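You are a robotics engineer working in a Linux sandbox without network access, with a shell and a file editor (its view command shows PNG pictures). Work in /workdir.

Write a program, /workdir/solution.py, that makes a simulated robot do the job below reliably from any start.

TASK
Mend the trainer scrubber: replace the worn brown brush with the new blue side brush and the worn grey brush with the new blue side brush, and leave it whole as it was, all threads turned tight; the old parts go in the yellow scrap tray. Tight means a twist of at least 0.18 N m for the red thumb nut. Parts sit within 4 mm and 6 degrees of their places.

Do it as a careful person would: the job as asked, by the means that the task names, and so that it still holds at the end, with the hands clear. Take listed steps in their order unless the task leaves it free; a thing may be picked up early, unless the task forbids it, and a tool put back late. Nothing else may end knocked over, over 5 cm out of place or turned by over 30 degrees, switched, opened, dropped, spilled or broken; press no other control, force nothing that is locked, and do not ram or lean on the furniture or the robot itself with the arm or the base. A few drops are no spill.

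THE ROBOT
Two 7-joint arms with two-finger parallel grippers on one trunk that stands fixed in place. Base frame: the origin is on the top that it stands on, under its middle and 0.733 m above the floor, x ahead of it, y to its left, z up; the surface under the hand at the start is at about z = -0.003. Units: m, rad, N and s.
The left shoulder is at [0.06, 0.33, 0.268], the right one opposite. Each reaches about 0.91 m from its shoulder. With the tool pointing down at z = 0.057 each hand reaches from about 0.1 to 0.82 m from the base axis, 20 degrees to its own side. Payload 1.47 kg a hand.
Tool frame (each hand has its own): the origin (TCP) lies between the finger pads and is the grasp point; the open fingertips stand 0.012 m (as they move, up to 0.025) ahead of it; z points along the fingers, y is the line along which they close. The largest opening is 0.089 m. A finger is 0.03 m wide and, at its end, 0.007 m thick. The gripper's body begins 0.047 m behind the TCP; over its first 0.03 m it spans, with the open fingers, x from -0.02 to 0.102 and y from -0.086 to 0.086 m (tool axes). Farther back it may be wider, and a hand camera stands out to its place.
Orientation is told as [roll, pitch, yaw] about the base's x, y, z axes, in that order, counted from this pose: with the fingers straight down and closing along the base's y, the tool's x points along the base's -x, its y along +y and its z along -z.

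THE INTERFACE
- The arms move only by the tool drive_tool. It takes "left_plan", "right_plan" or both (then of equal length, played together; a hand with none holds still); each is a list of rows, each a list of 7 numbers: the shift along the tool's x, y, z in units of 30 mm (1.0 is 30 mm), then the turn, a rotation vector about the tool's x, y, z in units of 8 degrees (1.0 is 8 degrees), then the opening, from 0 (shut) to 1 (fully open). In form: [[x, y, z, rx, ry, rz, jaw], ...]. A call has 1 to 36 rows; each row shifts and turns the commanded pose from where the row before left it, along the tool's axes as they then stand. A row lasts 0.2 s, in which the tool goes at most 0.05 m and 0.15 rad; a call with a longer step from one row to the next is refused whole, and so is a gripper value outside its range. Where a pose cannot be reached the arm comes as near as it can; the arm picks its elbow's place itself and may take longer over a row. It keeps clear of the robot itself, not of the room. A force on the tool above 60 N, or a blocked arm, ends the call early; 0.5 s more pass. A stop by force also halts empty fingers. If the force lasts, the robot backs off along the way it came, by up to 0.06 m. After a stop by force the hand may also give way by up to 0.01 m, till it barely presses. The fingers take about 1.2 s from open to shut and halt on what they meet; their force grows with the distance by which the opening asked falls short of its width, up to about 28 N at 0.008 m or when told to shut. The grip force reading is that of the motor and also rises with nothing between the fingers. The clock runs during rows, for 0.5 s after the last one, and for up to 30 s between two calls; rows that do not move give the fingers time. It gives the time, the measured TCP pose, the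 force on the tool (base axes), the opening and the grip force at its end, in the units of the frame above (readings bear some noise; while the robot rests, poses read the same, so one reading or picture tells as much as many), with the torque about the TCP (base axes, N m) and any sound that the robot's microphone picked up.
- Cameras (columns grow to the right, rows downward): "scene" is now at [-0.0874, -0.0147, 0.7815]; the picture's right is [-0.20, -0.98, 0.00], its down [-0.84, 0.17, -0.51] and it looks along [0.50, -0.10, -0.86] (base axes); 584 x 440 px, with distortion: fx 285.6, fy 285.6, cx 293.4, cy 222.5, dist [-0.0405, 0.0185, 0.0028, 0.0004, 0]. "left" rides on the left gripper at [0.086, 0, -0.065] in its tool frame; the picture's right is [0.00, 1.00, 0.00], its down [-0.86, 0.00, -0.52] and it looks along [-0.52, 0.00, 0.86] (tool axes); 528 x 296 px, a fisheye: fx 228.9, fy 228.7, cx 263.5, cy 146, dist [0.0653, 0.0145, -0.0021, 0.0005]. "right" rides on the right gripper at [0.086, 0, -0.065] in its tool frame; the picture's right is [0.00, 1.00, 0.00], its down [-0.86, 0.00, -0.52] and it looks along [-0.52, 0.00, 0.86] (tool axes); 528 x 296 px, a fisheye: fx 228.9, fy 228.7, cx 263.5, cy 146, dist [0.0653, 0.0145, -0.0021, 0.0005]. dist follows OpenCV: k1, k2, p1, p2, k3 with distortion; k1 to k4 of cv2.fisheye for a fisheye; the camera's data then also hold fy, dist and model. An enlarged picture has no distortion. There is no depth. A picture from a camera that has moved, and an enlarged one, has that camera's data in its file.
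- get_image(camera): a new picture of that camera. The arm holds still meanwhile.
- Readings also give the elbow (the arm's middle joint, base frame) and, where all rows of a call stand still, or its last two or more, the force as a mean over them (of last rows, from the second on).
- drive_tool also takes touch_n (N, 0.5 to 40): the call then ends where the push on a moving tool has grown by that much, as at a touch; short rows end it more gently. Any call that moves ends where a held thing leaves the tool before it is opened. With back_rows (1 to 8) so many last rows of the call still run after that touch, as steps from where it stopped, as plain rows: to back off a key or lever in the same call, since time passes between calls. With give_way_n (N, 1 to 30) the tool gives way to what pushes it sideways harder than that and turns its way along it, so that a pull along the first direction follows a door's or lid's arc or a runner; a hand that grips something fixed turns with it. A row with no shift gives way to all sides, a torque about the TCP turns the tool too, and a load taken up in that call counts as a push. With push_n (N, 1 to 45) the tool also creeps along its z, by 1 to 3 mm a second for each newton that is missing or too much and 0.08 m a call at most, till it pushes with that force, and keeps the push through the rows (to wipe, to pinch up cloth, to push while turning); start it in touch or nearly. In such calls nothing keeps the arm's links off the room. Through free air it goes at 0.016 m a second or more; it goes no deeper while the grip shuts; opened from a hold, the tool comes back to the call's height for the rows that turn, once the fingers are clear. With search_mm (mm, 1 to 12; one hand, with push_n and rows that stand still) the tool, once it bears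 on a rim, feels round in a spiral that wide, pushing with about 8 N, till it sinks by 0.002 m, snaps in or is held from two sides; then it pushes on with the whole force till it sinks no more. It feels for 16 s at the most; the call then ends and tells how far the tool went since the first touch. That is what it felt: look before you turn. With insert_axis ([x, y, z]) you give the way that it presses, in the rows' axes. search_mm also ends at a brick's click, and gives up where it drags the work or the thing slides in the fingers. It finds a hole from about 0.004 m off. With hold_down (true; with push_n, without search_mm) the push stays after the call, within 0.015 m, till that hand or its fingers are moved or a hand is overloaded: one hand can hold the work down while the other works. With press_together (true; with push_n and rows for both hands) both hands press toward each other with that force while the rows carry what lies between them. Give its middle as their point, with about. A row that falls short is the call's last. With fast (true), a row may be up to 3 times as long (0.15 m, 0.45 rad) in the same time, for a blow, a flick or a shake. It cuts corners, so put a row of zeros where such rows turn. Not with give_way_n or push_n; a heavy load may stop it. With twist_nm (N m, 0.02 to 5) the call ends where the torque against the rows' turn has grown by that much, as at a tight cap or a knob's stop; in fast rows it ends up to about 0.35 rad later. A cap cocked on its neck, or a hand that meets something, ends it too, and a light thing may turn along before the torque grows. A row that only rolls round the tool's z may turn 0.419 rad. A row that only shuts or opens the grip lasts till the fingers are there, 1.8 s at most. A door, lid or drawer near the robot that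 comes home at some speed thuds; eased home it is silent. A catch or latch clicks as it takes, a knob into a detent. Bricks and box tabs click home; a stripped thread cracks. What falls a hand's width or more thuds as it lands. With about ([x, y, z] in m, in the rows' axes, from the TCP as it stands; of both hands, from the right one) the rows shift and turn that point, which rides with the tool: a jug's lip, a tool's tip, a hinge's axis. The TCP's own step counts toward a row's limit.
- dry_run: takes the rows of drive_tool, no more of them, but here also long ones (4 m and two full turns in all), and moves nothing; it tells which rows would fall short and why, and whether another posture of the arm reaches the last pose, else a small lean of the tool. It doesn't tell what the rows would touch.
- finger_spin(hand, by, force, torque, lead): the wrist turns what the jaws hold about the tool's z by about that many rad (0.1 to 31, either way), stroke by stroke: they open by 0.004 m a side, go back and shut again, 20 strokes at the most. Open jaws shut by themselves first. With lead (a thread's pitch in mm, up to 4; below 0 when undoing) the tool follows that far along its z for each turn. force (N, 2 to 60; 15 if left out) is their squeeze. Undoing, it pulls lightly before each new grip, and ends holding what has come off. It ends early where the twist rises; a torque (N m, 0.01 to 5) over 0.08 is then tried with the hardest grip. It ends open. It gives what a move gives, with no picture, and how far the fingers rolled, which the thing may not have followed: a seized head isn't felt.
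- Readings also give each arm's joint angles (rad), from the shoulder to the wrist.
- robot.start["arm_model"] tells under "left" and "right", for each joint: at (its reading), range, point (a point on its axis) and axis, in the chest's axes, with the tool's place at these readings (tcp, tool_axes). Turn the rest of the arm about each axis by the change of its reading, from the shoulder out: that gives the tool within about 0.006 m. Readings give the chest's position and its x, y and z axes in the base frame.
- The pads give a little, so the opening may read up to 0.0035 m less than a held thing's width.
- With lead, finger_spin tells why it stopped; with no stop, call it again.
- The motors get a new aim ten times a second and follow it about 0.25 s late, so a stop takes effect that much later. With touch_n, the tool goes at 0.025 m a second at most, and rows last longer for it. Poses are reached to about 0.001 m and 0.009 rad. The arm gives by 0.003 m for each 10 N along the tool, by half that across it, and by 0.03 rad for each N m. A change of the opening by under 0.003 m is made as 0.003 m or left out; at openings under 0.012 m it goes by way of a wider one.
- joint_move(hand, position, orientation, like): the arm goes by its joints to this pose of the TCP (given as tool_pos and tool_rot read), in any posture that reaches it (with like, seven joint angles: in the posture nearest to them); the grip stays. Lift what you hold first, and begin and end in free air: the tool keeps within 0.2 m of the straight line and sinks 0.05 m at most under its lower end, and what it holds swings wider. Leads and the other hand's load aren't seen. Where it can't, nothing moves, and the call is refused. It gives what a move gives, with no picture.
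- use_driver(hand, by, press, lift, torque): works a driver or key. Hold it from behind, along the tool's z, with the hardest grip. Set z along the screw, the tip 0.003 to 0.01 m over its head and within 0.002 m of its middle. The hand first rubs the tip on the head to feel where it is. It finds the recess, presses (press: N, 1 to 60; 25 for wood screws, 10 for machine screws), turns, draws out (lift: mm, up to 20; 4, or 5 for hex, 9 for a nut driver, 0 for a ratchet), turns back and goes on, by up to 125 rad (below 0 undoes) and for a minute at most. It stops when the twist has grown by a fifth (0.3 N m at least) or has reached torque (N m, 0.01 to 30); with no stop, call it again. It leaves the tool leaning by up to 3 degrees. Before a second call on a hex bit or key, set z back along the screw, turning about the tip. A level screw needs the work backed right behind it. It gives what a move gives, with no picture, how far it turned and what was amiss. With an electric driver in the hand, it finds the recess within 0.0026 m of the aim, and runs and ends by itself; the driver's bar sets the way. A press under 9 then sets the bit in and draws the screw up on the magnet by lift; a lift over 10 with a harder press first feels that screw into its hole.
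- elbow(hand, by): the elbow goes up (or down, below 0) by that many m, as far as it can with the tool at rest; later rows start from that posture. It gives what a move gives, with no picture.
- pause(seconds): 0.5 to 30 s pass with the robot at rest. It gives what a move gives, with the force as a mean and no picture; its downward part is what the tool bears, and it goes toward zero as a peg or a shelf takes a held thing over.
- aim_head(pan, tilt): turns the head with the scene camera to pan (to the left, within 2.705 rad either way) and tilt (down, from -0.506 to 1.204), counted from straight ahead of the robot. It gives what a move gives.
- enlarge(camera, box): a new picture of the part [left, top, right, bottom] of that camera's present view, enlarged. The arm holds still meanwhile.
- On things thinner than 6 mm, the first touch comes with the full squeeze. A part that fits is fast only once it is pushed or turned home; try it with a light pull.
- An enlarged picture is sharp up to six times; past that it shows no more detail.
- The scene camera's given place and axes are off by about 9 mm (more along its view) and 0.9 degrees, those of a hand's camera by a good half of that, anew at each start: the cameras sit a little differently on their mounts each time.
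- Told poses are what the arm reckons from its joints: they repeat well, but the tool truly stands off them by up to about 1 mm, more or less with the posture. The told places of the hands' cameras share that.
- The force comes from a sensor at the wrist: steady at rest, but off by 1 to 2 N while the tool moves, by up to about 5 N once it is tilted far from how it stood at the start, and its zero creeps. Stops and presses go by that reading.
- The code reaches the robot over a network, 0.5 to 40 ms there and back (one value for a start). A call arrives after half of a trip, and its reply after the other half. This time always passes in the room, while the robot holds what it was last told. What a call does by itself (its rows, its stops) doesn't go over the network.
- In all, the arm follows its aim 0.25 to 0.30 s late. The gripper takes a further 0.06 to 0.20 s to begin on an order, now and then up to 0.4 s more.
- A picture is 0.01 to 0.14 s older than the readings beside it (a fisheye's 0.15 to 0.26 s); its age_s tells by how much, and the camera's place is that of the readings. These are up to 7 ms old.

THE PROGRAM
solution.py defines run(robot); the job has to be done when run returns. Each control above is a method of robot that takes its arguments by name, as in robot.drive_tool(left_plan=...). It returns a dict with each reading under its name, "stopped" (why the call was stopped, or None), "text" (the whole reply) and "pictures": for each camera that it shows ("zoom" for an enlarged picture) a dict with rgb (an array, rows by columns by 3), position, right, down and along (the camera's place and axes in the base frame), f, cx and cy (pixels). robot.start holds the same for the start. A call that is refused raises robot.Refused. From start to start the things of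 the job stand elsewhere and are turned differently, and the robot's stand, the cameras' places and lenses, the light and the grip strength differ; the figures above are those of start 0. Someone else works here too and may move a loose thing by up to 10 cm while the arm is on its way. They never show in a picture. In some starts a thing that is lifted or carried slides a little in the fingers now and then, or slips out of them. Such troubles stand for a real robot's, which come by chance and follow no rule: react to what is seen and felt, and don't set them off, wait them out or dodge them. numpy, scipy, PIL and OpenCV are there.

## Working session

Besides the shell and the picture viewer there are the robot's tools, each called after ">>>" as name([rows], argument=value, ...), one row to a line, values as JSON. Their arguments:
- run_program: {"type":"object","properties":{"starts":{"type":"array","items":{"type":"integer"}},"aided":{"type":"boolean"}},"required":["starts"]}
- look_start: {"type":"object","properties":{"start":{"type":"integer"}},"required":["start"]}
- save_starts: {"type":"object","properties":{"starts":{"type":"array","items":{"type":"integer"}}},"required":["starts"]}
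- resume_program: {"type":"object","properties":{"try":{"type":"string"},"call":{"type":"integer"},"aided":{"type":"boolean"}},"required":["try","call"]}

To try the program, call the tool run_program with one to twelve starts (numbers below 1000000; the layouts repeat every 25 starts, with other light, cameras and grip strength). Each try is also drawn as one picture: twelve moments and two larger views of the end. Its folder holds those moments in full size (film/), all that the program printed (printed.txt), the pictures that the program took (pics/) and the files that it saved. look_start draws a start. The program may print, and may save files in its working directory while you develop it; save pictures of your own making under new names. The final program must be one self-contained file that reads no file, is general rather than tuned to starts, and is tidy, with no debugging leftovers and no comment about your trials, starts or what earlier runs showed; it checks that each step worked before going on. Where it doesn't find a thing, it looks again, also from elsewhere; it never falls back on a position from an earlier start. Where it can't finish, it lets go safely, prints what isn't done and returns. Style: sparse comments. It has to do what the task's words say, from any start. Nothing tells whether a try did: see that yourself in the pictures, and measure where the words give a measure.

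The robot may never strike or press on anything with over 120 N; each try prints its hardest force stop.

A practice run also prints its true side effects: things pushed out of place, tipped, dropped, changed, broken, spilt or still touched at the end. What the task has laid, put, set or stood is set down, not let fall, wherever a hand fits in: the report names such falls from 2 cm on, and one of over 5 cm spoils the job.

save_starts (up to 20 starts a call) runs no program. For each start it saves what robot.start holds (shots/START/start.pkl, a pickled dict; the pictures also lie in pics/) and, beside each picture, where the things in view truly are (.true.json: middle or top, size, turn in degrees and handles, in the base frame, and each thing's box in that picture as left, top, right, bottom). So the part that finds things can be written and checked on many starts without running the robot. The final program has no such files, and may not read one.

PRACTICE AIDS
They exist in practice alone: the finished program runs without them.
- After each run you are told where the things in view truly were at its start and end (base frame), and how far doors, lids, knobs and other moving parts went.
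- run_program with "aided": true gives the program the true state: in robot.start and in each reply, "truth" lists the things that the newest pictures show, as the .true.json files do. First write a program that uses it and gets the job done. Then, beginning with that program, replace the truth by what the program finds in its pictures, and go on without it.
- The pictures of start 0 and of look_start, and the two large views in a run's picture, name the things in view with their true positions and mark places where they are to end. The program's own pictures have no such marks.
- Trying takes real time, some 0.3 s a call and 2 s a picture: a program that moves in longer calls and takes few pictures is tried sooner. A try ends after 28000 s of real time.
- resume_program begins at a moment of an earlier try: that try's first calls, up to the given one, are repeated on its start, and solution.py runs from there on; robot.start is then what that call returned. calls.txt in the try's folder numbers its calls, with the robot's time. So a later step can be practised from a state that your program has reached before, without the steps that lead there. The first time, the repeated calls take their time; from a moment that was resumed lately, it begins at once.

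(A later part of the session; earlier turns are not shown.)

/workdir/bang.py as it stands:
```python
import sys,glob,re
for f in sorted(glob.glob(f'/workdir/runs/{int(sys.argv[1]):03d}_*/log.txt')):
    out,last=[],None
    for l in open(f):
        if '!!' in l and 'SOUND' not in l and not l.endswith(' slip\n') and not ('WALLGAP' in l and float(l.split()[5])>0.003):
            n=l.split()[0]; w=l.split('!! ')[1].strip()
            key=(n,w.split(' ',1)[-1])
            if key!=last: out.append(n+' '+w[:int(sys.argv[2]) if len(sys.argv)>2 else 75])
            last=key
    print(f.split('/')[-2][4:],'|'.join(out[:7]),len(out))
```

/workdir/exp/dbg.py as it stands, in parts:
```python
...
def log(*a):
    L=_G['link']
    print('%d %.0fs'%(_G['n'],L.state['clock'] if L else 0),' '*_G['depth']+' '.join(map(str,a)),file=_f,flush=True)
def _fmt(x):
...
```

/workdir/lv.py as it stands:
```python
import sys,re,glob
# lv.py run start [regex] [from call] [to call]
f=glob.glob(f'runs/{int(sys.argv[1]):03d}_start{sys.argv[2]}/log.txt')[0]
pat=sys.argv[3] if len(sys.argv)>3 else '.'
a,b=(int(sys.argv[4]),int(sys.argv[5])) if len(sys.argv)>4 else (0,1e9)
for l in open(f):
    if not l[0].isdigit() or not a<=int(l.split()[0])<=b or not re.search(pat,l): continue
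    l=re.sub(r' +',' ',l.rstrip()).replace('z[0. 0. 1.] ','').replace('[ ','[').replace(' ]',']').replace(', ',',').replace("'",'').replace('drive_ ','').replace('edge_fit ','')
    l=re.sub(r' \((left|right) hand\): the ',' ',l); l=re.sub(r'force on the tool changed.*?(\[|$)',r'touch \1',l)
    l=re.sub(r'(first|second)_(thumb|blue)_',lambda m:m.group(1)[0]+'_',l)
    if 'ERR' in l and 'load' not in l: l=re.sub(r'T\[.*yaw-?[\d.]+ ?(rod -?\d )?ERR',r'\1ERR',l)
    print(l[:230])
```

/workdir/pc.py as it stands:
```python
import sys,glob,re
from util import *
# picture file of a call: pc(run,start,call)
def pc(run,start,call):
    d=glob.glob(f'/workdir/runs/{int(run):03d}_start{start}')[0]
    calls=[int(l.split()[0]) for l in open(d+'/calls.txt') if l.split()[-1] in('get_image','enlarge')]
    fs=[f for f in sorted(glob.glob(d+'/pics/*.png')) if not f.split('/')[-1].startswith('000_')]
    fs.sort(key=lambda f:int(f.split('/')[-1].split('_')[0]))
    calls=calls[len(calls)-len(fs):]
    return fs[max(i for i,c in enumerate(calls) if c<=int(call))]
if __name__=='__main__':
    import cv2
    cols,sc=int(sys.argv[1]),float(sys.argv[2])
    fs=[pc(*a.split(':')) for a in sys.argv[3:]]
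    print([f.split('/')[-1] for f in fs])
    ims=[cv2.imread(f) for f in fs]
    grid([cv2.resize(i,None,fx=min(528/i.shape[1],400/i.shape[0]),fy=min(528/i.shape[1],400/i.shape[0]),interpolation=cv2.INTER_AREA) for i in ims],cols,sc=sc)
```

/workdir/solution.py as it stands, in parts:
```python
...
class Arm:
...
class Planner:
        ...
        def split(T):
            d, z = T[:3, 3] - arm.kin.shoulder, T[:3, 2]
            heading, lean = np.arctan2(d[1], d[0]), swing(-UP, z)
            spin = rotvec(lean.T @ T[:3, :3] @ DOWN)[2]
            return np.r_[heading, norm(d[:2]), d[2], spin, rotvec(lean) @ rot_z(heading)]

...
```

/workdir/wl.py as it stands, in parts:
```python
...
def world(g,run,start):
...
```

>>> run_program(starts=[202,203,204,205,206,207,208,209,210,211,212,213])

```text
start 202: the program ran to its end; ended at 945 s after 605 calls; force stops 0; side effects: none; picture: runs/036_start202/film.png
truly, at the start (base frame, m): trainer scrubber base middle [0.474, -0.005, 0.078], turned -3.0 degrees; silver tie bar middle [0.474, -0.005, 0.132], turned -3.0 degrees; blue side brush middle [0.225, -0.047, 0.054], turned 11.0 degrees; blue side brush middle [0.313, -0.13, 0.042], turned 78.0 degrees; red thumb nut middle [0.402, -0.001, 0.148], turned -3.0 degrees; red thumb nut middle [0.546, -0.009, 0.149], turned -74.0 degrees; worn brown brush middle [0.402, -0.001, 0.072], turned -3.0 degrees; worn grey brush middle [0.546, -0.009, 0.072], turned -3.0 degrees; scrap tray top [0.825, -0.042, -0.004], turned -5.0 degrees
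truly, at the end (base frame, m): trainer scrubber base middle [0.474, -0.005, 0.078], turned -3.0 degrees; silver tie bar middle [0.475, -0.006, 0.132], turned -3.0 degrees; blue side brush middle [0.547, -0.009, 0.072], turned 59.0 degrees; blue side brush middle [0.402, -0.001, 0.072], turned 110.0 degrees; red thumb nut middle [0.402, -0.001, 0.148], turned -91.0 degrees; red thumb nut middle [0.546, -0.009, 0.148], turned -147.0 degrees; worn brown brush middle [0.82, -0.091, 0.046], turned -80.0 degrees; worn grey brush middle [0.806, 0.01, 0.046], turned -20.0 degrees; scrap tray top [0.825, -0.042, -0.004], turned -5.0 degrees; scrubber leaflet middle [0.582, 0.273, 0.124], turned -3.0 degrees
The scrubber is mended.

start 203: the program ran to its end; ended at 971 s after 635 calls; force stops 0; side effects: none; picture: runs/036_start203/film.png
truly, at the start (base frame, m): trainer scrubber base middle [0.509, -0.071, 0.078], turned 173.0 degrees; silver tie bar middle [0.509, -0.071, 0.132], turned 173.0 degrees; blue side brush middle [0.708, -0.05, 0.054], turned 173.0 degrees; blue side brush middle [0.722, 0.041, 0.042], turned -32.0 degrees; red thumb nut middle [0.58, -0.079, 0.148], turned 14.0 degrees; red thumb nut middle [0.438, -0.062, 0.148], turned 173.0 degrees; worn brown brush middle [0.58, -0.079, 0.072], turned 173.0 degrees; worn grey brush middle [0.438, -0.062, 0.072], turned 173.0 degrees; scrap tray top [0.148, -0.077, -0.005], turned 161.0 degrees; scrubber leaflet middle [0.491, -0.343, 0.124], turned 170.0 degrees; scrubber work board middle [0.518, -0.082, -0.003], turned 173.0 degrees
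truly, at the end (base frame, m): trainer scrubber base middle [0.511, -0.069, 0.078], turned 173.0 degrees; silver tie bar middle [0.511, -0.069, 0.132], turned 173.0 degrees; blue side brush middle [0.582, -0.078, 0.072], turned 21.0 degrees; blue side brush middle [0.439, -0.059, 0.072], turned 179.0 degrees; red thumb nut middle [0.582, -0.078, 0.148], turned 80.0 degrees; red thumb nut middle [0.439, -0.059, 0.148], turned 107.0 degrees; worn brown brush middle [0.164, -0.03, 0.046], turned -169.0 degrees; worn grey brush middle [0.132, -0.125, 0.046], turned -109.0 degrees; scrap tray top [0.148, -0.077, -0.005], turned 161.0 degrees; scrubber leaflet middle [0.491, -0.343, 0.124], turned 170.0 degrees
The scrubber is mended.

start 204: the program ran to its end; ended at 35 s after 22 calls; force stops 0; side effects: none; picture: runs/036_start204/film.png
truly, at the start (base frame, m): trainer scrubber base middle [0.499, 0.07, 0.085], turned 7.0 degrees; silver tie bar middle [0.499, 0.07, 0.139], turned 7.0 degrees; blue side brush middle [0.287, -0.056, 0.061], turned 89.0 degrees; blue side brush middle [0.351, -0.141, 0.025], turned 178.0 degrees; red thumb nut middle [0.428, 0.062, 0.156], turned -8.0 degrees; red thumb nut middle [0.571, 0.078, 0.155], turned -166.0 degrees; worn brown brush middle [0.428, 0.062, 0.079], turned 7.0 degrees; worn grey brush middle [0.571, 0.078, 0.079], turned 7.0 degrees; scrap tray top [0.877, 0.156, 0.002], turned 4.0 degrees; scrubber leaflet middle [0.392, 0.33, 0.131], turned 12.0 degrees; scrubber work board middle [0.488, 0.079, 0.004], turned 7.0 degrees
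truly, at the end (base frame, m): trainer scrubber base middle [0.499, 0.07, 0.085], turned 7.0 degrees; silver tie bar middle [0.499, 0.07, 0.139], turned 7.0 degrees; blue side brush middle [0.287, -0.056, 0.061], turned 89.0 degrees; blue side brush middle [0.351, -0.141, 0.025], turned 178.0 degrees; red thumb nut middle [0.428, 0.062, 0.156], turned -8.0 degrees; red thumb nut middle [0.571, 0.078, 0.155], turned -166.0 degrees; worn brown brush middle [0.428, 0.062, 0.079], turned 7.0 degrees; worn grey brush middle [0.571, 0.078, 0.079], turned 7.0 degrees; scrap tray top [0.877, 0.156, 0.002], turned 4.0 degrees; scrubber leaflet middle [0.392, 0.33, 0.131], turned 12.0 degrees
Stopped: the left arm fell short of its goal. Not done: undo the first thumb nut; undo the second thumb nut; take off the tie bar; put the worn brown brush in the tray; fit the first blue brush; put the worn grey brush in the tray; fit the second blue brush; put the tie bar back; screw the first thumb nut on tight; screw the second thumb nut on tight.

start 205: the program ran to its end; ended at 983 s after 630 calls; force stops 0; side effects: none; picture: runs/036_start205/film.png
truly, at the start (base frame, m): trainer scrubber base middle [0.281, -0.183, 0.084], turned -40.0 degrees; silver tie bar middle [0.281, -0.183, 0.138], turned -40.0 degrees; blue side brush middle [-0.009, -0.171, 0.024], turned -33.0 degrees; blue side brush middle [0.411, -0.259, 0.06], turned 160.0 degrees; red thumb nut middle [0.226, -0.137, 0.156], turned -84.0 degrees; red thumb nut middle [0.337, -0.229, 0.154], turned -40.0 degrees; worn brown brush middle [0.226, -0.137, 0.078], turned -40.0 degrees; worn grey brush middle [0.337, -0.229, 0.078], turned -40.0 degrees; scrap tray top [0.559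, -0.402, 0.001], turned -34.0 degrees; scrubber leaflet middle [0.533, -0.031, 0.13], turned -39.0 degrees; yellow scrap tray middle [0.559, -0.402, 0.017], turned -34.0 degrees; scrubber work board middle [0.28, -0.169, 0.003], turned -40.0 degrees
truly, at the end (base frame, m): trainer scrubber base middle [0.281, -0.182, 0.084], turned -40.0 degrees; silver tie bar middle [0.281, -0.183, 0.138], turned -40.0 degrees; blue side brush middle [0.337, -0.229, 0.078], turned -174.0 degrees; blue side brush middle [0.226, -0.136, 0.078], turned -149.0 degrees; red thumb nut middle [0.226, -0.136, 0.154], turned 135.0 degrees; red thumb nut middle [0.336, -0.228, 0.154], turned -123.0 degrees; worn brown brush middle [0.53, -0.443, 0.052], turned -109.0 degrees; worn grey brush middle [0.585, -0.361, 0.052], turned -50.0 degrees; scrap tray top [0.559, -0.402, 0.001], turned -34.0 degrees; scrubber leaflet middle [0.533, -0.031, 0.13], turned -39.0 degrees
The scrubber is mended.

start 206: the program ran to its end; ended at 953 s after 605 calls; force stops 0; side effects: none; picture: runs/036_start206/film.png
truly, at the start (base frame, m): trainer scrubber base middle [0.515, -0.064, 0.081], turned 174.0 degrees; silver tie bar middle [0.515, -0.064, 0.135], turned 174.0 degrees; blue side brush middle [0.73, 0.015, 0.057], turned 48.0 degrees; blue side brush middle [0.703, -0.138, 0.057], turned 174.0 degrees; red thumb nut middle [0.587, -0.071, 0.152], turned 48.0 degrees; red thumb nut middle [0.443, -0.056, 0.152], turned -151.0 degrees; worn brown brush middle [0.587, -0.071, 0.075], turned 174.0 degrees; worn grey brush middle [0.443, -0.056, 0.075], turned 174.0 degrees; scrap tray top [0.161, -0.055, -0.002], turned 179.0 degrees; scrubber leaflet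 middle [0.471, -0.333, 0.127], turned 176.0 degrees
truly, at the end (base frame, m): trainer scrubber base middle [0.515, -0.063, 0.081], turned 174.0 degrees; silver tie bar middle [0.515, -0.064, 0.135], turned 174.0 degrees; blue side brush middle [0.443, -0.056, 0.075], turned -147.0 degrees; blue side brush middle [0.587, -0.071, 0.075], turned -171.0 degrees; red thumb nut middle [0.587, -0.071, 0.151], turned 83.0 degrees; red thumb nut middle [0.443, -0.056, 0.151], turned -120.0 degrees; worn brown brush middle [0.164, -0.007, 0.049], turned -151.0 degrees; worn grey brush middle [0.159, -0.102, 0.049], turned 150.0 degrees; scrap tray top [0.161, -0.055, -0.002], turned 179.0 degrees; scrubber leaflet middle [0.471, -0.333, 0.127], turned 176.0 degrees
The scrubber is mended.

start 207: the program ran to its end; ended at 1033 s after 673 calls; force stops 0; side effects: none; picture: runs/036_start207/film.png
truly, at the start (base frame, m): trainer scrubber base middle [0.407, 0.036, 0.077], turned 3.0 degrees; silver tie bar middle [0.407, 0.036, 0.131], turned 3.0 degrees; blue side brush middle [0.173, -0.076, 0.053], turned 63.0 degrees; blue side brush middle [0.199, 0.095, 0.053], turned 38.0 degrees; red thumb nut middle [0.335, 0.033, 0.147], turned 3.0 degrees; red thumb nut middle [0.479, 0.039, 0.147], turned 3.0 degrees; worn brown brush middle [0.335, 0.033, 0.071], turned 3.0 degrees; worn grey brush middle [0.479, 0.039, 0.071], turned 3.0 degrees; scrap tray top [0.788, 0.048, -0.006], turned 26.0 degrees; scrubber leaflet middle [0.407, 0.313, 0.123], turned 1.0 degrees; scrubber work board middle [0.397, 0.045, -0.004], turned 3.0 degrees
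truly, at the end (base frame, m): trainer scrubber base middle [0.408, 0.034, 0.077], turned 2.0 degrees; silver tie bar middle [0.408, 0.033, 0.131], turned 2.0 degrees; blue side brush middle [0.336, 0.032, 0.071], turned 81.0 degrees; blue side brush middle [0.479, 0.036, 0.071], turned 12.0 degrees; red thumb nut middle [0.336, 0.032, 0.147], turned -94.0 degrees; red thumb nut middle [0.48, 0.036, 0.147], turned -70.0 degrees; worn brown brush middle [0.767, 0.093, 0.045], turned -48.0 degrees; worn grey brush middle [0.793, -0.009, 0.045], turned -33.0 degrees; scrap tray top [0.788, 0.048, -0.006], turned 26.0 degrees; scrubber leaflet middle [0.407, 0.313, 0.123], turned 1.0 degrees
The scrubber is mended.

start 208: the program ran to its end; ended at 956 s after 604 calls; force stops 0; side effects: none; picture: runs/036_start208/film.png
truly, at the start (base frame, m): trainer scrubber base middle [0.303, -0.191, 0.082], turned -40.0 degrees; silver tie bar middle [0.303, -0.191, 0.136], turned -40.0 degrees; blue side brush middle [0.075, -0.09, 0.058], turned -124.0 degrees; blue side brush middle [0.158, -0.127, 0.058], turned 165.0 degrees; red thumb nut middle [0.247, -0.145, 0.153], turned -68.0 degrees; red thumb nut middle [0.358, -0.237, 0.152], turned -40.0 degrees; worn brown brush middle [0.247, -0.145, 0.076], turned -40.0 degrees; worn grey brush middle [0.358, -0.237, 0.076], turned -40.0 degrees; scrap tray top [0.627, -0.419, -0.001], turned -61.0 degrees; scrubber leaflet middle [0.545, -0.01, 0.128], turned -37.0 degrees; scrubber work board middle [0.301, -0.177, 0.001], turned -40.0 degrees; yellow scrap tray middle [0.627, -0.419, 0.015], turned -61.0 degrees
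truly, at the end (base frame, m): trainer scrubber base middle [0.303, -0.191, 0.082], turned -40.0 degrees; silver tie bar middle [0.302, -0.191, 0.136], turned -40.0 degrees; blue side brush middle [0.358, -0.236, 0.076], turned -81.0 degrees; blue side brush middle [0.248, -0.144, 0.076], turned 151.0 degrees; red thumb nut middle [0.248, -0.145, 0.152], turned -34.0 degrees; red thumb nut middle [0.358, -0.237, 0.152], turned -122.0 degrees; worn brown brush middle [0.671, -0.396, 0.05], turned -77.0 degrees; worn grey brush middle [0.583, -0.444, 0.05], turned -76.0 degrees; scrap tray top [0.627, -0.419, -0.001], turned -61.0 degrees; scrubber leaflet middle [0.545, -0.01, 0.128], turned -37.0 degrees
The scrubber is mended.

start 209: the program ran to its end; ended at 985 s after 638 calls; force stops 0; side effects: none; picture: runs/036_start209/film.png
truly, at the start (base frame, m): trainer scrubber base middle [0.495, -0.01, 0.078], turned 179.0 degrees; silver tie bar middle [0.495, -0.01, 0.132], turned 179.0 degrees; blue side brush middle [0.743, 0.083, 0.054], turned 69.0 degrees; blue side brush middle [0.676, -0.029, 0.054], turned 156.0 degrees; red thumb nut middle [0.567, -0.012, 0.148], turned 179.0 degrees; red thumb nut middle [0.423, -0.009, 0.15], turned -49.0 degrees; worn brown brush middle [0.567, -0.012, 0.072], turned 179.0 degrees; worn grey brush middle [0.423, -0.009, 0.072], turned 179.0 degrees; scrap tray top [0.154, -0.027, -0.004], turned 178.0 degrees; scrubber work board middle [0.505, -0.02, -0.002], turned 179.0 degrees; yellow scrap tray middle [0.154, -0.027, 0.012], turned 178.0 degrees
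truly, at the end (base frame, m): trainer scrubber base middle [0.496, -0.011, 0.078], turned 179.0 degrees; silver tie bar middle [0.496, -0.011, 0.132], turned 179.0 degrees; blue side brush middle [0.423, -0.009, 0.072], turned 41.0 degrees; blue side brush middle [0.568, -0.012, 0.072], turned 154.0 degrees; red thumb nut middle [0.568, -0.012, 0.148], turned 99.0 degrees; red thumb nut middle [0.424, -0.009, 0.148], turned 21.0 degrees; worn brown brush middle [0.152, -0.075, 0.046], turned 138.0 degrees; worn grey brush middle [0.156, 0.022, 0.046], turned 164.0 degrees; scrap tray top [0.154, -0.028, -0.004], turned 178.0 degrees
The scrubber is mended.

start 210: the program ran to its end; ended at 787 s after 443 calls; force stops 0; side effects: scrap tray was pushed out of place; picture: runs/036_start210/film.png
truly, at the start (base frame, m): trainer scrubber base middle [0.414, 0.026, 0.083], turned 6.0 degrees; silver tie bar middle [0.414, 0.026, 0.137], turned 6.0 degrees; blue side brush middle [0.208, -0.094, 0.059], turned -8.0 degrees; blue side brush middle [0.265, 0.016, 0.059], turned -109.0 degrees; red thumb nut middle [0.342, 0.019, 0.154], turned 67.0 degrees; red thumb nut middle [0.485, 0.034, 0.154], turned -163.0 degrees; worn brown brush middle [0.342, 0.019, 0.077], turned 6.0 degrees; worn grey brush middle [0.485, 0.033, 0.077], turned 5.0 degrees; scrap tray top [0.798, 0.104, 0.0], turned 3.0 degrees; scrubber work board middle [0.403, 0.035, 0.002], turned 6.0 degrees; scrubber leaflet middle [0.64, 0.252, 0.131], turned 86.0 degrees
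truly, at the end (base frame, m): trainer scrubber base middle [0.367, 0.044, 0.083], turned 10.0 degrees; silver tie bar middle [0.432, -0.134, 0.004], turned 6.0 degrees; blue side brush middle [0.17, -0.09, 0.059], turned -4.0 degrees; blue side brush middle [0.22, 0.024, 0.059], turned -106.0 degrees; red thumb nut middle [0.355, 0.185, 0.005], turned 124.0 degrees; red thumb nut middle [0.118, 0.083, 0.017], turned -57.0 degrees; worn brown brush middle [0.598, -0.016, 0.059], turned 68.0 degrees; worn grey brush middle [0.437, 0.056, 0.077], turned 7.0 degrees; scrap tray top [0.747, 0.167, 0.0], turned 13.0 degrees; scrubber leaflet middle [0.558, 0.274, 0.109], turned 100.0 degrees
Stopped: the right arm fell short of its goal. Not done: put the worn brown brush in the tray; fit the first blue brush; put the worn grey brush in the tray; fit the second blue brush; put the tie bar back; screw the first thumb nut on tight; screw the second thumb nut on tight.

start 211: the program ran to its end; ended at 911 s after 580 calls; force stops 0; side effects: none; picture: runs/036_start211/film.png
truly, at the start (base frame, m): trainer scrubber base middle [0.498, -0.042, 0.08], turned -6.0 degrees; silver tie bar middle [0.498, -0.042, 0.134], turned -6.0 degrees; blue side brush middle [0.29, -0.121, 0.056], turned -18.0 degrees; blue side brush middle [0.31, 0.034, 0.056], turned -6.0 degrees; red thumb nut middle [0.426, -0.034, 0.151], turned 35.0 degrees; red thumb nut middle [0.569, -0.049, 0.151], turned 25.0 degrees; worn brown brush middle [0.426, -0.034, 0.074], turned -6.0 degrees; worn grey brush middle [0.569, -0.049, 0.074], turned -6.0 degrees; scrap tray top [0.883, -0.067, -0.003], turned 12.0 degrees; scrubber work board middle [0.489, -0.031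, -0.001], turned -6.0 degrees; scrubber leaflet middle [0.626, 0.22, 0.126], turned -12.0 degrees
truly, at the end (base frame, m): trainer scrubber base middle [0.498, -0.041, 0.08], turned -6.0 degrees; silver tie bar middle [0.498, -0.041, 0.134], turned -6.0 degrees; blue side brush middle [0.426, -0.033, 0.074], turned -35.0 degrees; blue side brush middle [0.569, -0.049, 0.074], turned -11.0 degrees; red thumb nut middle [0.426, -0.033, 0.15], turned 59.0 degrees; red thumb nut middle [0.569, -0.049, 0.15], turned 57.0 degrees; worn brown brush middle [0.872, -0.122, 0.048], turned 21.0 degrees; worn grey brush middle [0.849, -0.022, 0.048], turned -92.0 degrees; scrap tray top [0.883, -0.067, -0.003], turned 12.0 degrees; scrubber leaflet middle [0.626, 0.22, 0.126], turned -12.0 degrees
The scrubber is mended.

start 212: the program ran to its end; ended at 32 s after 20 calls; force stops 0; side effects: none; picture: runs/036_start212/film.png
truly, at the start (base frame, m): trainer scrubber base middle [0.282, 0.156, 0.077], turned -89.0 degrees; silver tie bar middle [0.282, 0.156, 0.131], turned -89.0 degrees; blue side brush middle [0.234, 0.35, 0.053], turned -89.0 degrees; blue side brush middle [0.369, 0.37, 0.053], turned -14.0 degrees; red thumb nut middle [0.281, 0.228, 0.147], turned -89.0 degrees; red thumb nut middle [0.283, 0.084, 0.147], turned -89.0 degrees; worn brown brush middle [0.281, 0.228, 0.071], turned -89.0 degrees; worn grey brush middle [0.283, 0.084, 0.071], turned -89.0 degrees; scrap tray top [0.328, -0.239, -0.005], turned -104.0 degrees; scrubber leaflet middle [0.562, 0.065, 0.123], turned -86.0 degrees; scrubber work board middle [0.291, 0.166, -0.003], turned -89.0 degrees; yellow scrap tray middle [0.328, -0.239, 0.011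], turned -104.0 degrees
truly, at the end (base frame, m): trainer scrubber base middle [0.282, 0.156, 0.077], turned -89.0 degrees; silver tie bar middle [0.282, 0.156, 0.131], turned -89.0 degrees; blue side brush middle [0.234, 0.35, 0.053], turned -89.0 degrees; blue side brush middle [0.369, 0.37, 0.053], turned -14.0 degrees; red thumb nut middle [0.281, 0.228, 0.147], turned -89.0 degrees; red thumb nut middle [0.283, 0.084, 0.147], turned -89.0 degrees; worn brown brush middle [0.281, 0.228, 0.071], turned -89.0 degrees; worn grey brush middle [0.283, 0.084, 0.071], turned -89.0 degrees; scrap tray top [0.328, -0.239, -0.005], turned -104.0 degrees
Stopped: the right arm fell short of its goal. Not done: undo the first thumb nut; undo the second thumb nut; take off the tie bar; put the worn brown brush in the tray; fit the first blue brush; put the worn grey brush in the tray; fit the second blue brush; put the tie bar back; screw the first thumb nut on tight; screw the second thumb nut on tight.

start 213: the program ran to its end; ended at 937 s after 578 calls; force stops 0; side effects: none; picture: runs/036_start213/film.png
truly, at the start (base frame, m): trainer scrubber base middle [0.498, 0.07, 0.085], turned 7.0 degrees; silver tie bar middle [0.498, 0.07, 0.139], turned 7.0 degrees; blue side brush middle [0.291, -0.039, 0.061], turned -87.0 degrees; blue side brush middle [0.342, 0.048, 0.061], turned -102.0 degrees; red thumb nut middle [0.427, 0.061, 0.155], turned 7.0 degrees; red thumb nut middle [0.57, 0.078, 0.155], turned 7.0 degrees; worn brown brush middle [0.427, 0.061, 0.079], turned 7.0 degrees; worn grey brush middle [0.57, 0.078, 0.079], turned 7.0 degrees; scrap tray top [0.877, 0.113, 0.003], turned 18.0 degrees; scrubber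 leaflet middle [0.446, 0.37, 0.131], turned 7.0 degrees; scrubber work board middle [0.487, 0.078, 0.005], turned 7.0 degrees
truly, at the end (base frame, m): trainer scrubber base middle [0.498, 0.07, 0.085], turned 7.0 degrees; silver tie bar middle [0.499, 0.069, 0.139], turned 7.0 degrees; blue side brush middle [0.427, 0.061, 0.079], turned -38.0 degrees; blue side brush middle [0.57, 0.078, 0.079], turned 26.0 degrees; red thumb nut middle [0.427, 0.061, 0.155], turned -26.0 degrees; red thumb nut middle [0.57, 0.078, 0.155], turned -55.0 degrees; worn brown brush middle [0.839, 0.152, 0.053], turned -28.0 degrees; worn grey brush middle [0.87, 0.057, 0.053], turned -27.0 degrees; scrap tray top [0.877, 0.113, 0.003], turned 18.0 degrees; scrubber leaflet middle [0.446, 0.37, 0.131], turned 7.0 degrees
The scrubber is mended.
```

```bash
cd /workdir; python - <<'E'
import cv2
im=cv2.imread('runs/036_start210/film.png'); cv2.imwrite('pics/m.png',im[:600])
E
tail -n 8 runs/036_start204/calls.txt | tr '\n' ';'; echo; tail -n 8 runs/036_start212/calls.txt | tr '\n' ';'
cat >> exp/dbg.py <<'E'
_fol=Arm.follow
def _f2(self,poses,**o):
    j0=np.array(self.joints); p0=self.pose
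    try: return _fol(self,poses,**o)
    except Trouble as e:
        if 'short' in str(e): log('!! SHORT',self.name,len(poses),'from',_fmt(p0),j0,'goal',_fmt(np.asarray(poses)[-1]),'at',_fmt(self.pose),self.joints,[l for l in self.link.state['text'].split('\n') if not l.startswith(('left','right','chest','head','clock'))])
        raise
Arm.follow=_f2
E
cat src/*.py exp/dbg.py > solution.py; python -c "import solution"; rm -f log.txt
```

```text
15 21.5 s pause;16 22.3 s drive_tool;17 24.3 s pause;18 25.1 s drive_tool;19 26.0 s drive_tool;20 31.0 s drive_tool;21 32.3 s elbow;22 34.8 s joint_move;
13 11.6 s get_image;14 19.3 s drive_tool;15 20.4 s elbow;16 23.1 s joint_move;17 28.1 s drive_tool;18 30.1 s pause;19 30.9 s drive_tool;20 31.6 s drive_tool;
```

View /workdir/pics/m.png

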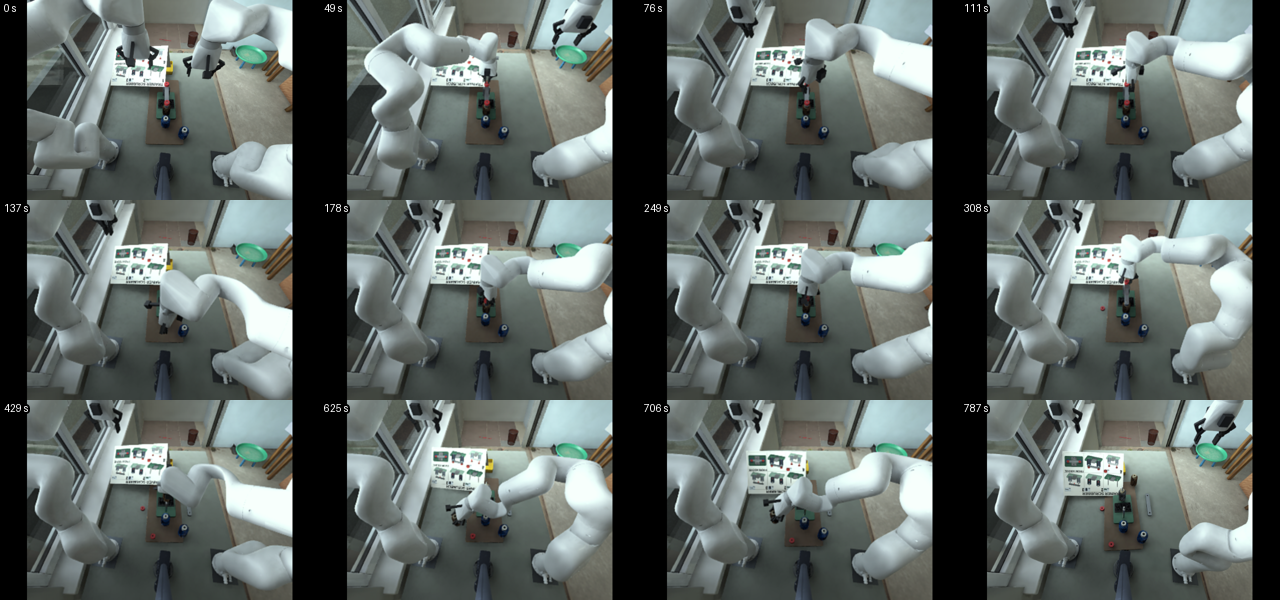

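>>> run_program(starts=[204,212,210], aided=true)

```text
start 204: the program ran to its end; ended at 33 s after 22 calls; force stops 0; side effects: none; picture: runs/037_start204/film.png
truly, at the start (base frame, m): trainer scrubber base middle [0.499, 0.07, 0.085], turned 7.0 degrees; silver tie bar middle [0.499, 0.07, 0.139], turned 7.0 degrees; blue side brush middle [0.287, -0.056, 0.061], turned 89.0 degrees; blue side brush middle [0.351, -0.141, 0.025], turned 178.0 degrees; red thumb nut middle [0.428, 0.062, 0.156], turned -8.0 degrees; red thumb nut middle [0.571, 0.078, 0.155], turned -166.0 degrees; worn brown brush middle [0.428, 0.062, 0.079], turned 7.0 degrees; worn grey brush middle [0.571, 0.078, 0.079], turned 7.0 degrees; scrap tray top [0.877, 0.156, 0.002], turned 4.0 degrees; scrubber leaflet middle [0.392, 0.33, 0.131], turned 12.0 degrees; scrubber work board middle [0.488, 0.079, 0.004], turned 7.0 degrees
truly, at the end (base frame, m): trainer scrubber base middle [0.499, 0.07, 0.085], turned 7.0 degrees; silver tie bar middle [0.499, 0.07, 0.139], turned 7.0 degrees; blue side brush middle [0.287, -0.056, 0.061], turned 89.0 degrees; blue side brush middle [0.351, -0.141, 0.025], turned 178.0 degrees; red thumb nut middle [0.428, 0.062, 0.156], turned -8.0 degrees; red thumb nut middle [0.571, 0.078, 0.155], turned -166.0 degrees; worn brown brush middle [0.428, 0.062, 0.079], turned 7.0 degrees; worn grey brush middle [0.571, 0.078, 0.079], turned 7.0 degrees; scrap tray top [0.877, 0.156, 0.002], turned 4.0 degrees; scrubber leaflet middle [0.392, 0.33, 0.131], turned 12.0 degrees
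Stopped: the left arm fell short of its goal. Not done: undo the first thumb nut; undo the second thumb nut; take off the tie bar; put the worn brown brush in the tray; fit the first blue brush; put the worn grey brush in the tray; fit the second blue brush; put the tie bar back; screw the first thumb nut on tight; screw the second thumb nut on tight.

start 212: the program ran to its end; ended at 31 s after 20 calls; force stops 0; side effects: none; picture: runs/037_start212/film.png
truly, at the start (base frame, m): trainer scrubber base middle [0.282, 0.156, 0.077], turned -89.0 degrees; silver tie bar middle [0.282, 0.156, 0.131], turned -89.0 degrees; blue side brush middle [0.234, 0.35, 0.053], turned -89.0 degrees; blue side brush middle [0.369, 0.37, 0.053], turned -14.0 degrees; red thumb nut middle [0.281, 0.228, 0.147], turned -89.0 degrees; red thumb nut middle [0.283, 0.084, 0.147], turned -89.0 degrees; worn brown brush middle [0.281, 0.228, 0.071], turned -89.0 degrees; worn grey brush middle [0.283, 0.084, 0.071], turned -89.0 degrees; scrap tray top [0.328, -0.239, -0.005], turned -104.0 degrees; scrubber leaflet middle [0.562, 0.065, 0.123], turned -86.0 degrees; scrubber work board middle [0.291, 0.166, -0.003], turned -89.0 degrees; yellow scrap tray middle [0.328, -0.239, 0.011], turned -104.0 degrees
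truly, at the end (base frame, m): trainer scrubber base middle [0.282, 0.156, 0.077], turned -89.0 degrees; silver tie bar middle [0.282, 0.156, 0.131], turned -89.0 degrees; blue side brush middle [0.234, 0.35, 0.053], turned -89.0 degrees; blue side brush middle [0.369, 0.37, 0.053], turned -14.0 degrees; red thumb nut middle [0.281, 0.228, 0.147], turned -89.0 degrees; red thumb nut middle [0.283, 0.084, 0.147], turned -89.0 degrees; worn brown brush middle [0.281, 0.228, 0.071], turned -89.0 degrees; worn grey brush middle [0.283, 0.084, 0.071], turned -89.0 degrees; scrap tray top [0.328, -0.239, -0.005], turned -104.0 degrees
Stopped: the right arm fell short of its goal. Not done: undo the first thumb nut; undo the second thumb nut; take off the tie bar; put the worn brown brush in the tray; fit the first blue brush; put the worn grey brush in the tray; fit the second blue brush; put the tie bar back; screw the first thumb nut on tight; screw the second thumb nut on tight.

start 210: the program ran to its end; ended at 646 s after 347 calls; force stops 0; side effects: none; picture: runs/037_start210/film.png
truly, at the start (base frame, m): trainer scrubber base middle [0.414, 0.026, 0.083], turned 6.0 degrees; silver tie bar middle [0.414, 0.026, 0.137], turned 6.0 degrees; blue side brush middle [0.208, -0.094, 0.059], turned -8.0 degrees; blue side brush middle [0.265, 0.016, 0.059], turned -109.0 degrees; red thumb nut middle [0.342, 0.019, 0.154], turned 67.0 degrees; red thumb nut middle [0.485, 0.034, 0.154], turned -163.0 degrees; worn brown brush middle [0.342, 0.019, 0.077], turned 6.0 degrees; worn grey brush middle [0.485, 0.033, 0.077], turned 5.0 degrees; scrap tray top [0.798, 0.104, 0.0], turned 3.0 degrees; scrubber work board middle [0.403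, 0.035, 0.002], turned 6.0 degrees; scrubber leaflet middle [0.64, 0.252, 0.131], turned 86.0 degrees
truly, at the end (base frame, m): trainer scrubber base middle [0.414, 0.027, 0.083], turned 6.0 degrees; silver tie bar middle [0.431, -0.133, 0.004], turned 6.0 degrees; blue side brush middle [0.208, -0.094, 0.059], turned -8.0 degrees; blue side brush middle [0.265, 0.016, 0.059], turned -109.0 degrees; red thumb nut middle [0.376, 0.183, 0.005], turned 49.0 degrees; red thumb nut middle [0.361, -0.239, 0.005], turned -147.0 degrees; worn brown brush middle [0.255, 0.191, 0.047], turned 111.0 degrees; worn grey brush middle [0.485, 0.034, 0.077], turned 8.0 degrees; scrap tray top [0.797, 0.105, 0.0], turned 4.0 degrees; scrubber leaflet middle [0.606, 0.279, 0.114], turned 87.0 degrees
Stopped: no hand gets at the worn brown brush. Not done: put the worn brown brush in the tray; fit the first blue brush; put the worn grey brush in the tray; fit the second blue brush; put the tie bar back; screw the first thumb nut on tight; screw the second thumb nut on tight.
```

```bash
cd /workdir; grep -h SHORT runs/037_start*/log.txt | cut -c1-620 | head -5; python bang.py 37 60
```

```text
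14 18s   !! SHORT left 22 from T[0.2954 0.1681 0.4948] z[-0.225  0.004 -0.974] yaw-171.4 [ 1.367 -0.401 -0.576  1.541 -0.056  2.1   -2.175] goal T[0.51   0.3301 0.4681] z[ 0.  0. -1.] yaw-0.0 at T[0.5181 0.3216 0.448 ] z[ 0.074 -0.011 -0.997] yaw-2.9 [ 0.686 -0.072 -0.634  1.487 -0.035  1.637 -0.002] []
17 27s   !! SHORT right 22 from T[ 0.3029 -0.1725  0.4865] z[-0.229 -0.005 -0.974] yaw170.9 [ 0.248 -0.311  0.162  1.562  0.154  2.096 -2.525] goal T[ 0.5099 -0.3298  0.4681] z[ 0.  0. -1.] yaw0.0 at T[ 0.5237 -0.3278  0.4388] z[ 0.068  0.01  -0.998] yaw2.4 [-0.166 -0.044  0.159  1.497  0.017  1.62  -0.047] []
start204 14 SHORT left 22 from T[0.2954 0.1681 0.4948] z[-0.225  0.004 -|14 travel the left arm fell short of its goal 2
start210 170 WALLGAP left -0.005 [ 1.307 -0.206 -0.908]|295 set_down something is in the way of the worn brown brush|316 fetch no hand gets at the worn brown brush|323 fetch no hand gets at the worn brown brush|330 fetch no hand gets at the worn brown brush|337 fetch no hand gets at the worn brown brush|344 fetch no hand gets at the worn brown brush 7
start212 17 SHORT right 22 from T[ 0.3029 -0.1725  0.4865] z[-0.229 -0.0|17 travel the right arm fell short of its goal 2
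```

```bash
cd /workdir; python lv.py 37 210 'tray|travel|touch|!!|pick_up|stages' 262 316 | cut -c1-175 | head -26; python pc.py 3 0.8 37:210:287 37:210:13 37:210:9
```

```text
262 407s > fetch worn_brown_brush tray_spots
262 407s > travel right T[0.4149 0.0065 0.2421] z[0. 0. -1.] yaw95.9
262 407s > travel left T[0.5102 0.33 0.4679] z[0. 0. -1.] yaw-0.0 0.005
269 417s > pick_up worn_brown_brush right T[0. 0. 0.032] z[-0.5 0. -0.866] yaw180.0 T[0.3418 0.0191 0.1086] z[0.497 0.051 -0.866] yaw5.9
269 417s > travel right T[0.302 0.015 0.1779] z[0.497 0.051 -0.866] yaw5.9
276 429s . r {touch_n: 4} [0.3403,0.0208,0.1097] F [0.0,-0.3,0.1] T [0.09,0.03,0.04] w 0.0777 j [0.49,1.728]
278 438s . r {touch_n: 10} [0.3407,0.0207,0.2546] F [0.1,-0.2,-2.0] T [0.08,0.02,0.05] w 0.0499 j [0.405,1.189]
280 439s > put_in_tray right
280 439s > travel right T[0.796 0.0139 0.1432] z[0.447 0.209 -0.87] yaw25.1
284 447s < measure_tray right = True
284 447s > travel right T[0.7789 0.0524 0.1432] z[0.409 0.275 -0.87] yaw33.9
290 453s < measure_tray right = True
293 455s . r {touch_n: 3.5} [0.7804,0.0501,0.1397] F [0.2,-1.7,-1.2] T [0.14,-0.02,0.03] w 0.0499 j [0.218,-0.038] row 3 touch 
295 456s !! set_down something is in the way of the worn brown brush
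295 456s !! put_in_tray something is in the way of the worn brown brush
295 456s !! scrap something is in the way of the worn brown brush
297 461s . r {touch_n: 6} [0.7807,0.051,0.1602] F [-0.3,-0.2,-1.9] T [0.09,-0.02,0.03] w 0.0499 j [0.218,-0.038]
297 461s > travel right T[0.256 0.1912 0.1092] z[-0.179 0.467 -0.866] yaw111.0
303 474s . r {touch_n: 3.5} [0.2548,0.1911,0.0882] F [-0.3,-0.1,-1.8] T [0.06,-0.05,-0.02] w 0.0499 j [0.724,-1.241]
304 476s . r {touch_n: 3.5} [0.2546,0.1916,0.0804] F [-0.4,0.1,-1.9] T [0.03,-0.08,-0.02] w 0.0499 j [0.716,-1.243] row 7 touch 
311 483s > travel right T[0.4154 0.0066 0.2421] z[0. 0. -1.] yaw95.9
316 486s > fetch worn_brown_brush tray_spots
316 486s > stages worn_brown_brush (arr(3,4,4),[0. 0.1164 0.1036]) False False
316 486s < stages = ([],[])
316 486s > stages worn_brown_brush ([],[]) False False
316 486s < stages = ([],[])
['322_right.png', '014_right.png', '010_right.png']
```

View /workdir/pics/m.png

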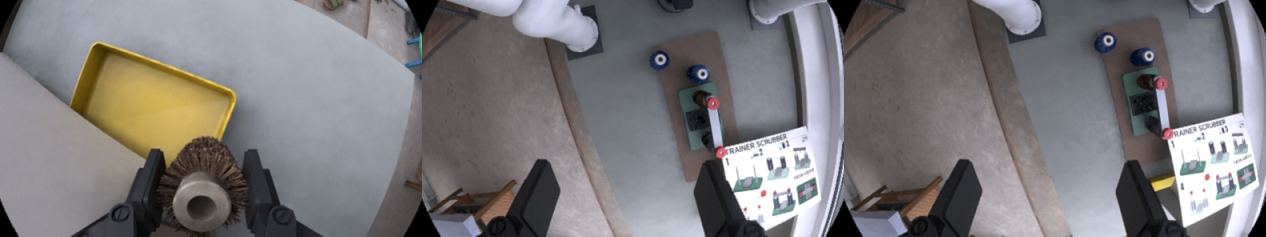

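```bash
cd /workdir; sed -n '/^def solid/,$p' src/35_stereo.py; awk '$2>600 && $2<712' runs/036_start210/calls.txt | awk '{printf "%s:%s:%s ",$1,$2,substr($4,1,3)}' | cut -c1-900; python - <<'E'
import pickle
w=pickle.load(open('/workdir/runs/037_start210/world.pkl','rb')); m=w['start']['arm_model']['right']
print([j['range'] for j in m['joints']] if 'joints' in m else m.keys())
E
cat > solution.py <<'E'
def run(robot):
    s=robot.start
    print({k:s[k] for k in s if k.startswith('right') and ('tool' in k or 'joint' in k or 'elbow' in k)}, s['stopped'])
E
```

```text
def solid(points):
    """Thins the points out and drops the strays."""
    cells, count = np.unique(np.round(points / 0.012).astype(int), axis=0, return_counts=True)
    points = cells[count >= 2] * 0.012
    if not len(points):
        return points
    return points[cKDTree(points).query_ball_point(points, 0.04, return_length=True) >= 14]


356:625.4:dri 357:626.2:dri 358:627.3:pau 359:627.4:enl 360:628.3:dri 361:630.1:dri 362:632.1:dri 363:633.3:pau 364:633.3:enl 365:634.5:dri 366:635.7:dri 367:637.5:dri 368:638.6:pau 369:638.6:enl 370:641.6:dri 371:642.8:pau 372:642.8:enl 373:643.5:enl 374:643.6:enl 375:647.0:dri 376:648.2:pau 377:648.2:enl 378:649.4:dri 379:650.2:dri 380:651.0:dri 381:653.6:dri 382:655.8:dri 383:657.4:dri 384:658.5:pau 385:658.5:enl 386:666.7:dri 387:668.4:dri 388:670.4:pau 389:705.9:dri 390:708.4:dri 391:709.2:dri 392:710.3:pau 393:710.4:enl 394:711.3:dri 
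dict_keys(['at', 'range', 'point', 'axis', 'slides', 'tcp', 'tool_axes'])
```

>>> resume_program(try="036_start210", call=390)

```text
start 210: the program ran to its end; ended at 708 s after 0 calls; force stops 0; side effects: worn brush1 is still touched; picture: runs/038_start210/film.png
truly, at the start (base frame, m): trainer scrubber base middle [0.414, 0.026, 0.083], turned 6.0 degrees; silver tie bar middle [0.414, 0.026, 0.137], turned 6.0 degrees; blue side brush middle [0.208, -0.094, 0.059], turned -8.0 degrees; blue side brush middle [0.265, 0.016, 0.059], turned -109.0 degrees; red thumb nut middle [0.342, 0.019, 0.154], turned 67.0 degrees; red thumb nut middle [0.485, 0.034, 0.154], turned -163.0 degrees; worn brown brush middle [0.342, 0.019, 0.077], turned 6.0 degrees; worn grey brush middle [0.485, 0.033, 0.077], turned 5.0 degrees; scrap tray top [0.798, 0.104, 0.0], turned 3.0 degrees; scrubber work board middle [0.403, 0.035, 0.002], turned 6.0 degrees; scrubber leaflet middle [0.64, 0.252, 0.131], turned 86.0 degrees
truly, at the end (base frame, m): trainer scrubber base middle [0.389, 0.035, 0.083], turned 8.0 degrees; silver tie bar middle [0.432, -0.134, 0.004], turned 6.0 degrees; blue side brush middle [0.187, -0.092, 0.059], turned -6.0 degrees; blue side brush middle [0.241, 0.021, 0.059], turned -108.0 degrees; red thumb nut middle [0.357, 0.182, 0.005], turned 130.0 degrees; red thumb nut middle [0.141, 0.083, 0.017], turned -59.0 degrees; worn brown brush middle [0.235, 0.191, 0.072], turned 111.0 degrees; worn grey brush middle [0.46, 0.045, 0.077], turned 5.0 degrees; scrubber work board middle [0.378, 0.044, 0.002], turned 8.0 degrees; scrubber leaflet middle [0.584, 0.258, 0.102], turned 99.0 degrees
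{'right_tool_pos': [0.2354, 0.1891, 0.1046], 'right_tool_rot': [0.003, 0.693, -1.204], 'right_joint angles': [0.578, 0.321, 0.628, 2.238, 1.155, 0.316, -1.862], 'right_elbow': [0.1549, -0.2319, 0.533], "right joints allow a turn about the tool's z of": [4.887, -2.967]} None
```

```bash
cd /workdir; python - <<'E'
import pickle,numpy as np,cv2
w=pickle.load(open('/workdir/runs/037_start210/world.pkl','rb')); print(w['start']['arm_model']['right']['range'])
c=w['clutter']; c=c[(c[:,0]>0.4)&(c[:,0]<1)&(c[:,1]>-0.1)&(c[:,1]<0.3)]
for z in np.arange(0.04,0.3,0.04):
    k=c[(c[:,2]>=z)&(c[:,2]<z+0.04)]
    if len(k): print(round(z,2),len(k),np.percentile(k[:,0],[2,50,98]).round(3),k[:,1].min().round(3))
E
awk '$2>425 && $2<626' runs/036_start210/calls.txt | awk '{printf "%d:%s ",$2,substr($4,1,2)}' | cut -c1-700
```

```text
[[-3.05433, 3.05433], [-2.02458, 2.05949], [-3.05433, 3.05433], [-0.05236, 3.15905], [-3.05433, 3.05433], [-1.65806, 3.10669], [-3.05433, 3.05433]]
0.04 24 [0.492 0.504 0.54 ] 0.108
0.08 172 [0.492 0.516 0.588] 0.084
0.12 262 [0.516 0.6   0.681] 0.084
0.16 188 [0.6   0.672 0.732] 0.12
0.2 39 [0.66  0.72  0.759] 0.144
428:dr 430:pa 430:en 436:dr 437:pa 437:ge 439:pa 448:dr 449:el 451:dr 452:dr 453:pa 453:en 454:dr 456:dr 458:dr 459:pa 459:en 461:dr 462:dr 464:dr 465:pa 465:en 468:dr 470:pa 470:en 470:en 471:en 474:dr 475:pa 475:ge 479:dr 480:el 482:pa 482:en 484:dr 484:dr 485:dr 488:dr 490:dr 492:dr 493:pa 493:en 501:dr 503:dr 505:pa 541:dr 542:dr 544:el 544:dr 545:pa 546:en 546:dr 548:dr 550:dr 551:pa 551:en 553:dr 554:dr 556:dr 557:pa 557:en 560:dr 562:dr 563:pa 563:en 564:en 564:en 567:dr 568:pa 568:en 569:dr 570:dr 572:dr 574:dr 576:dr 577:pa 577:en 585:dr 587:dr 589:pa 625:dr 
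```

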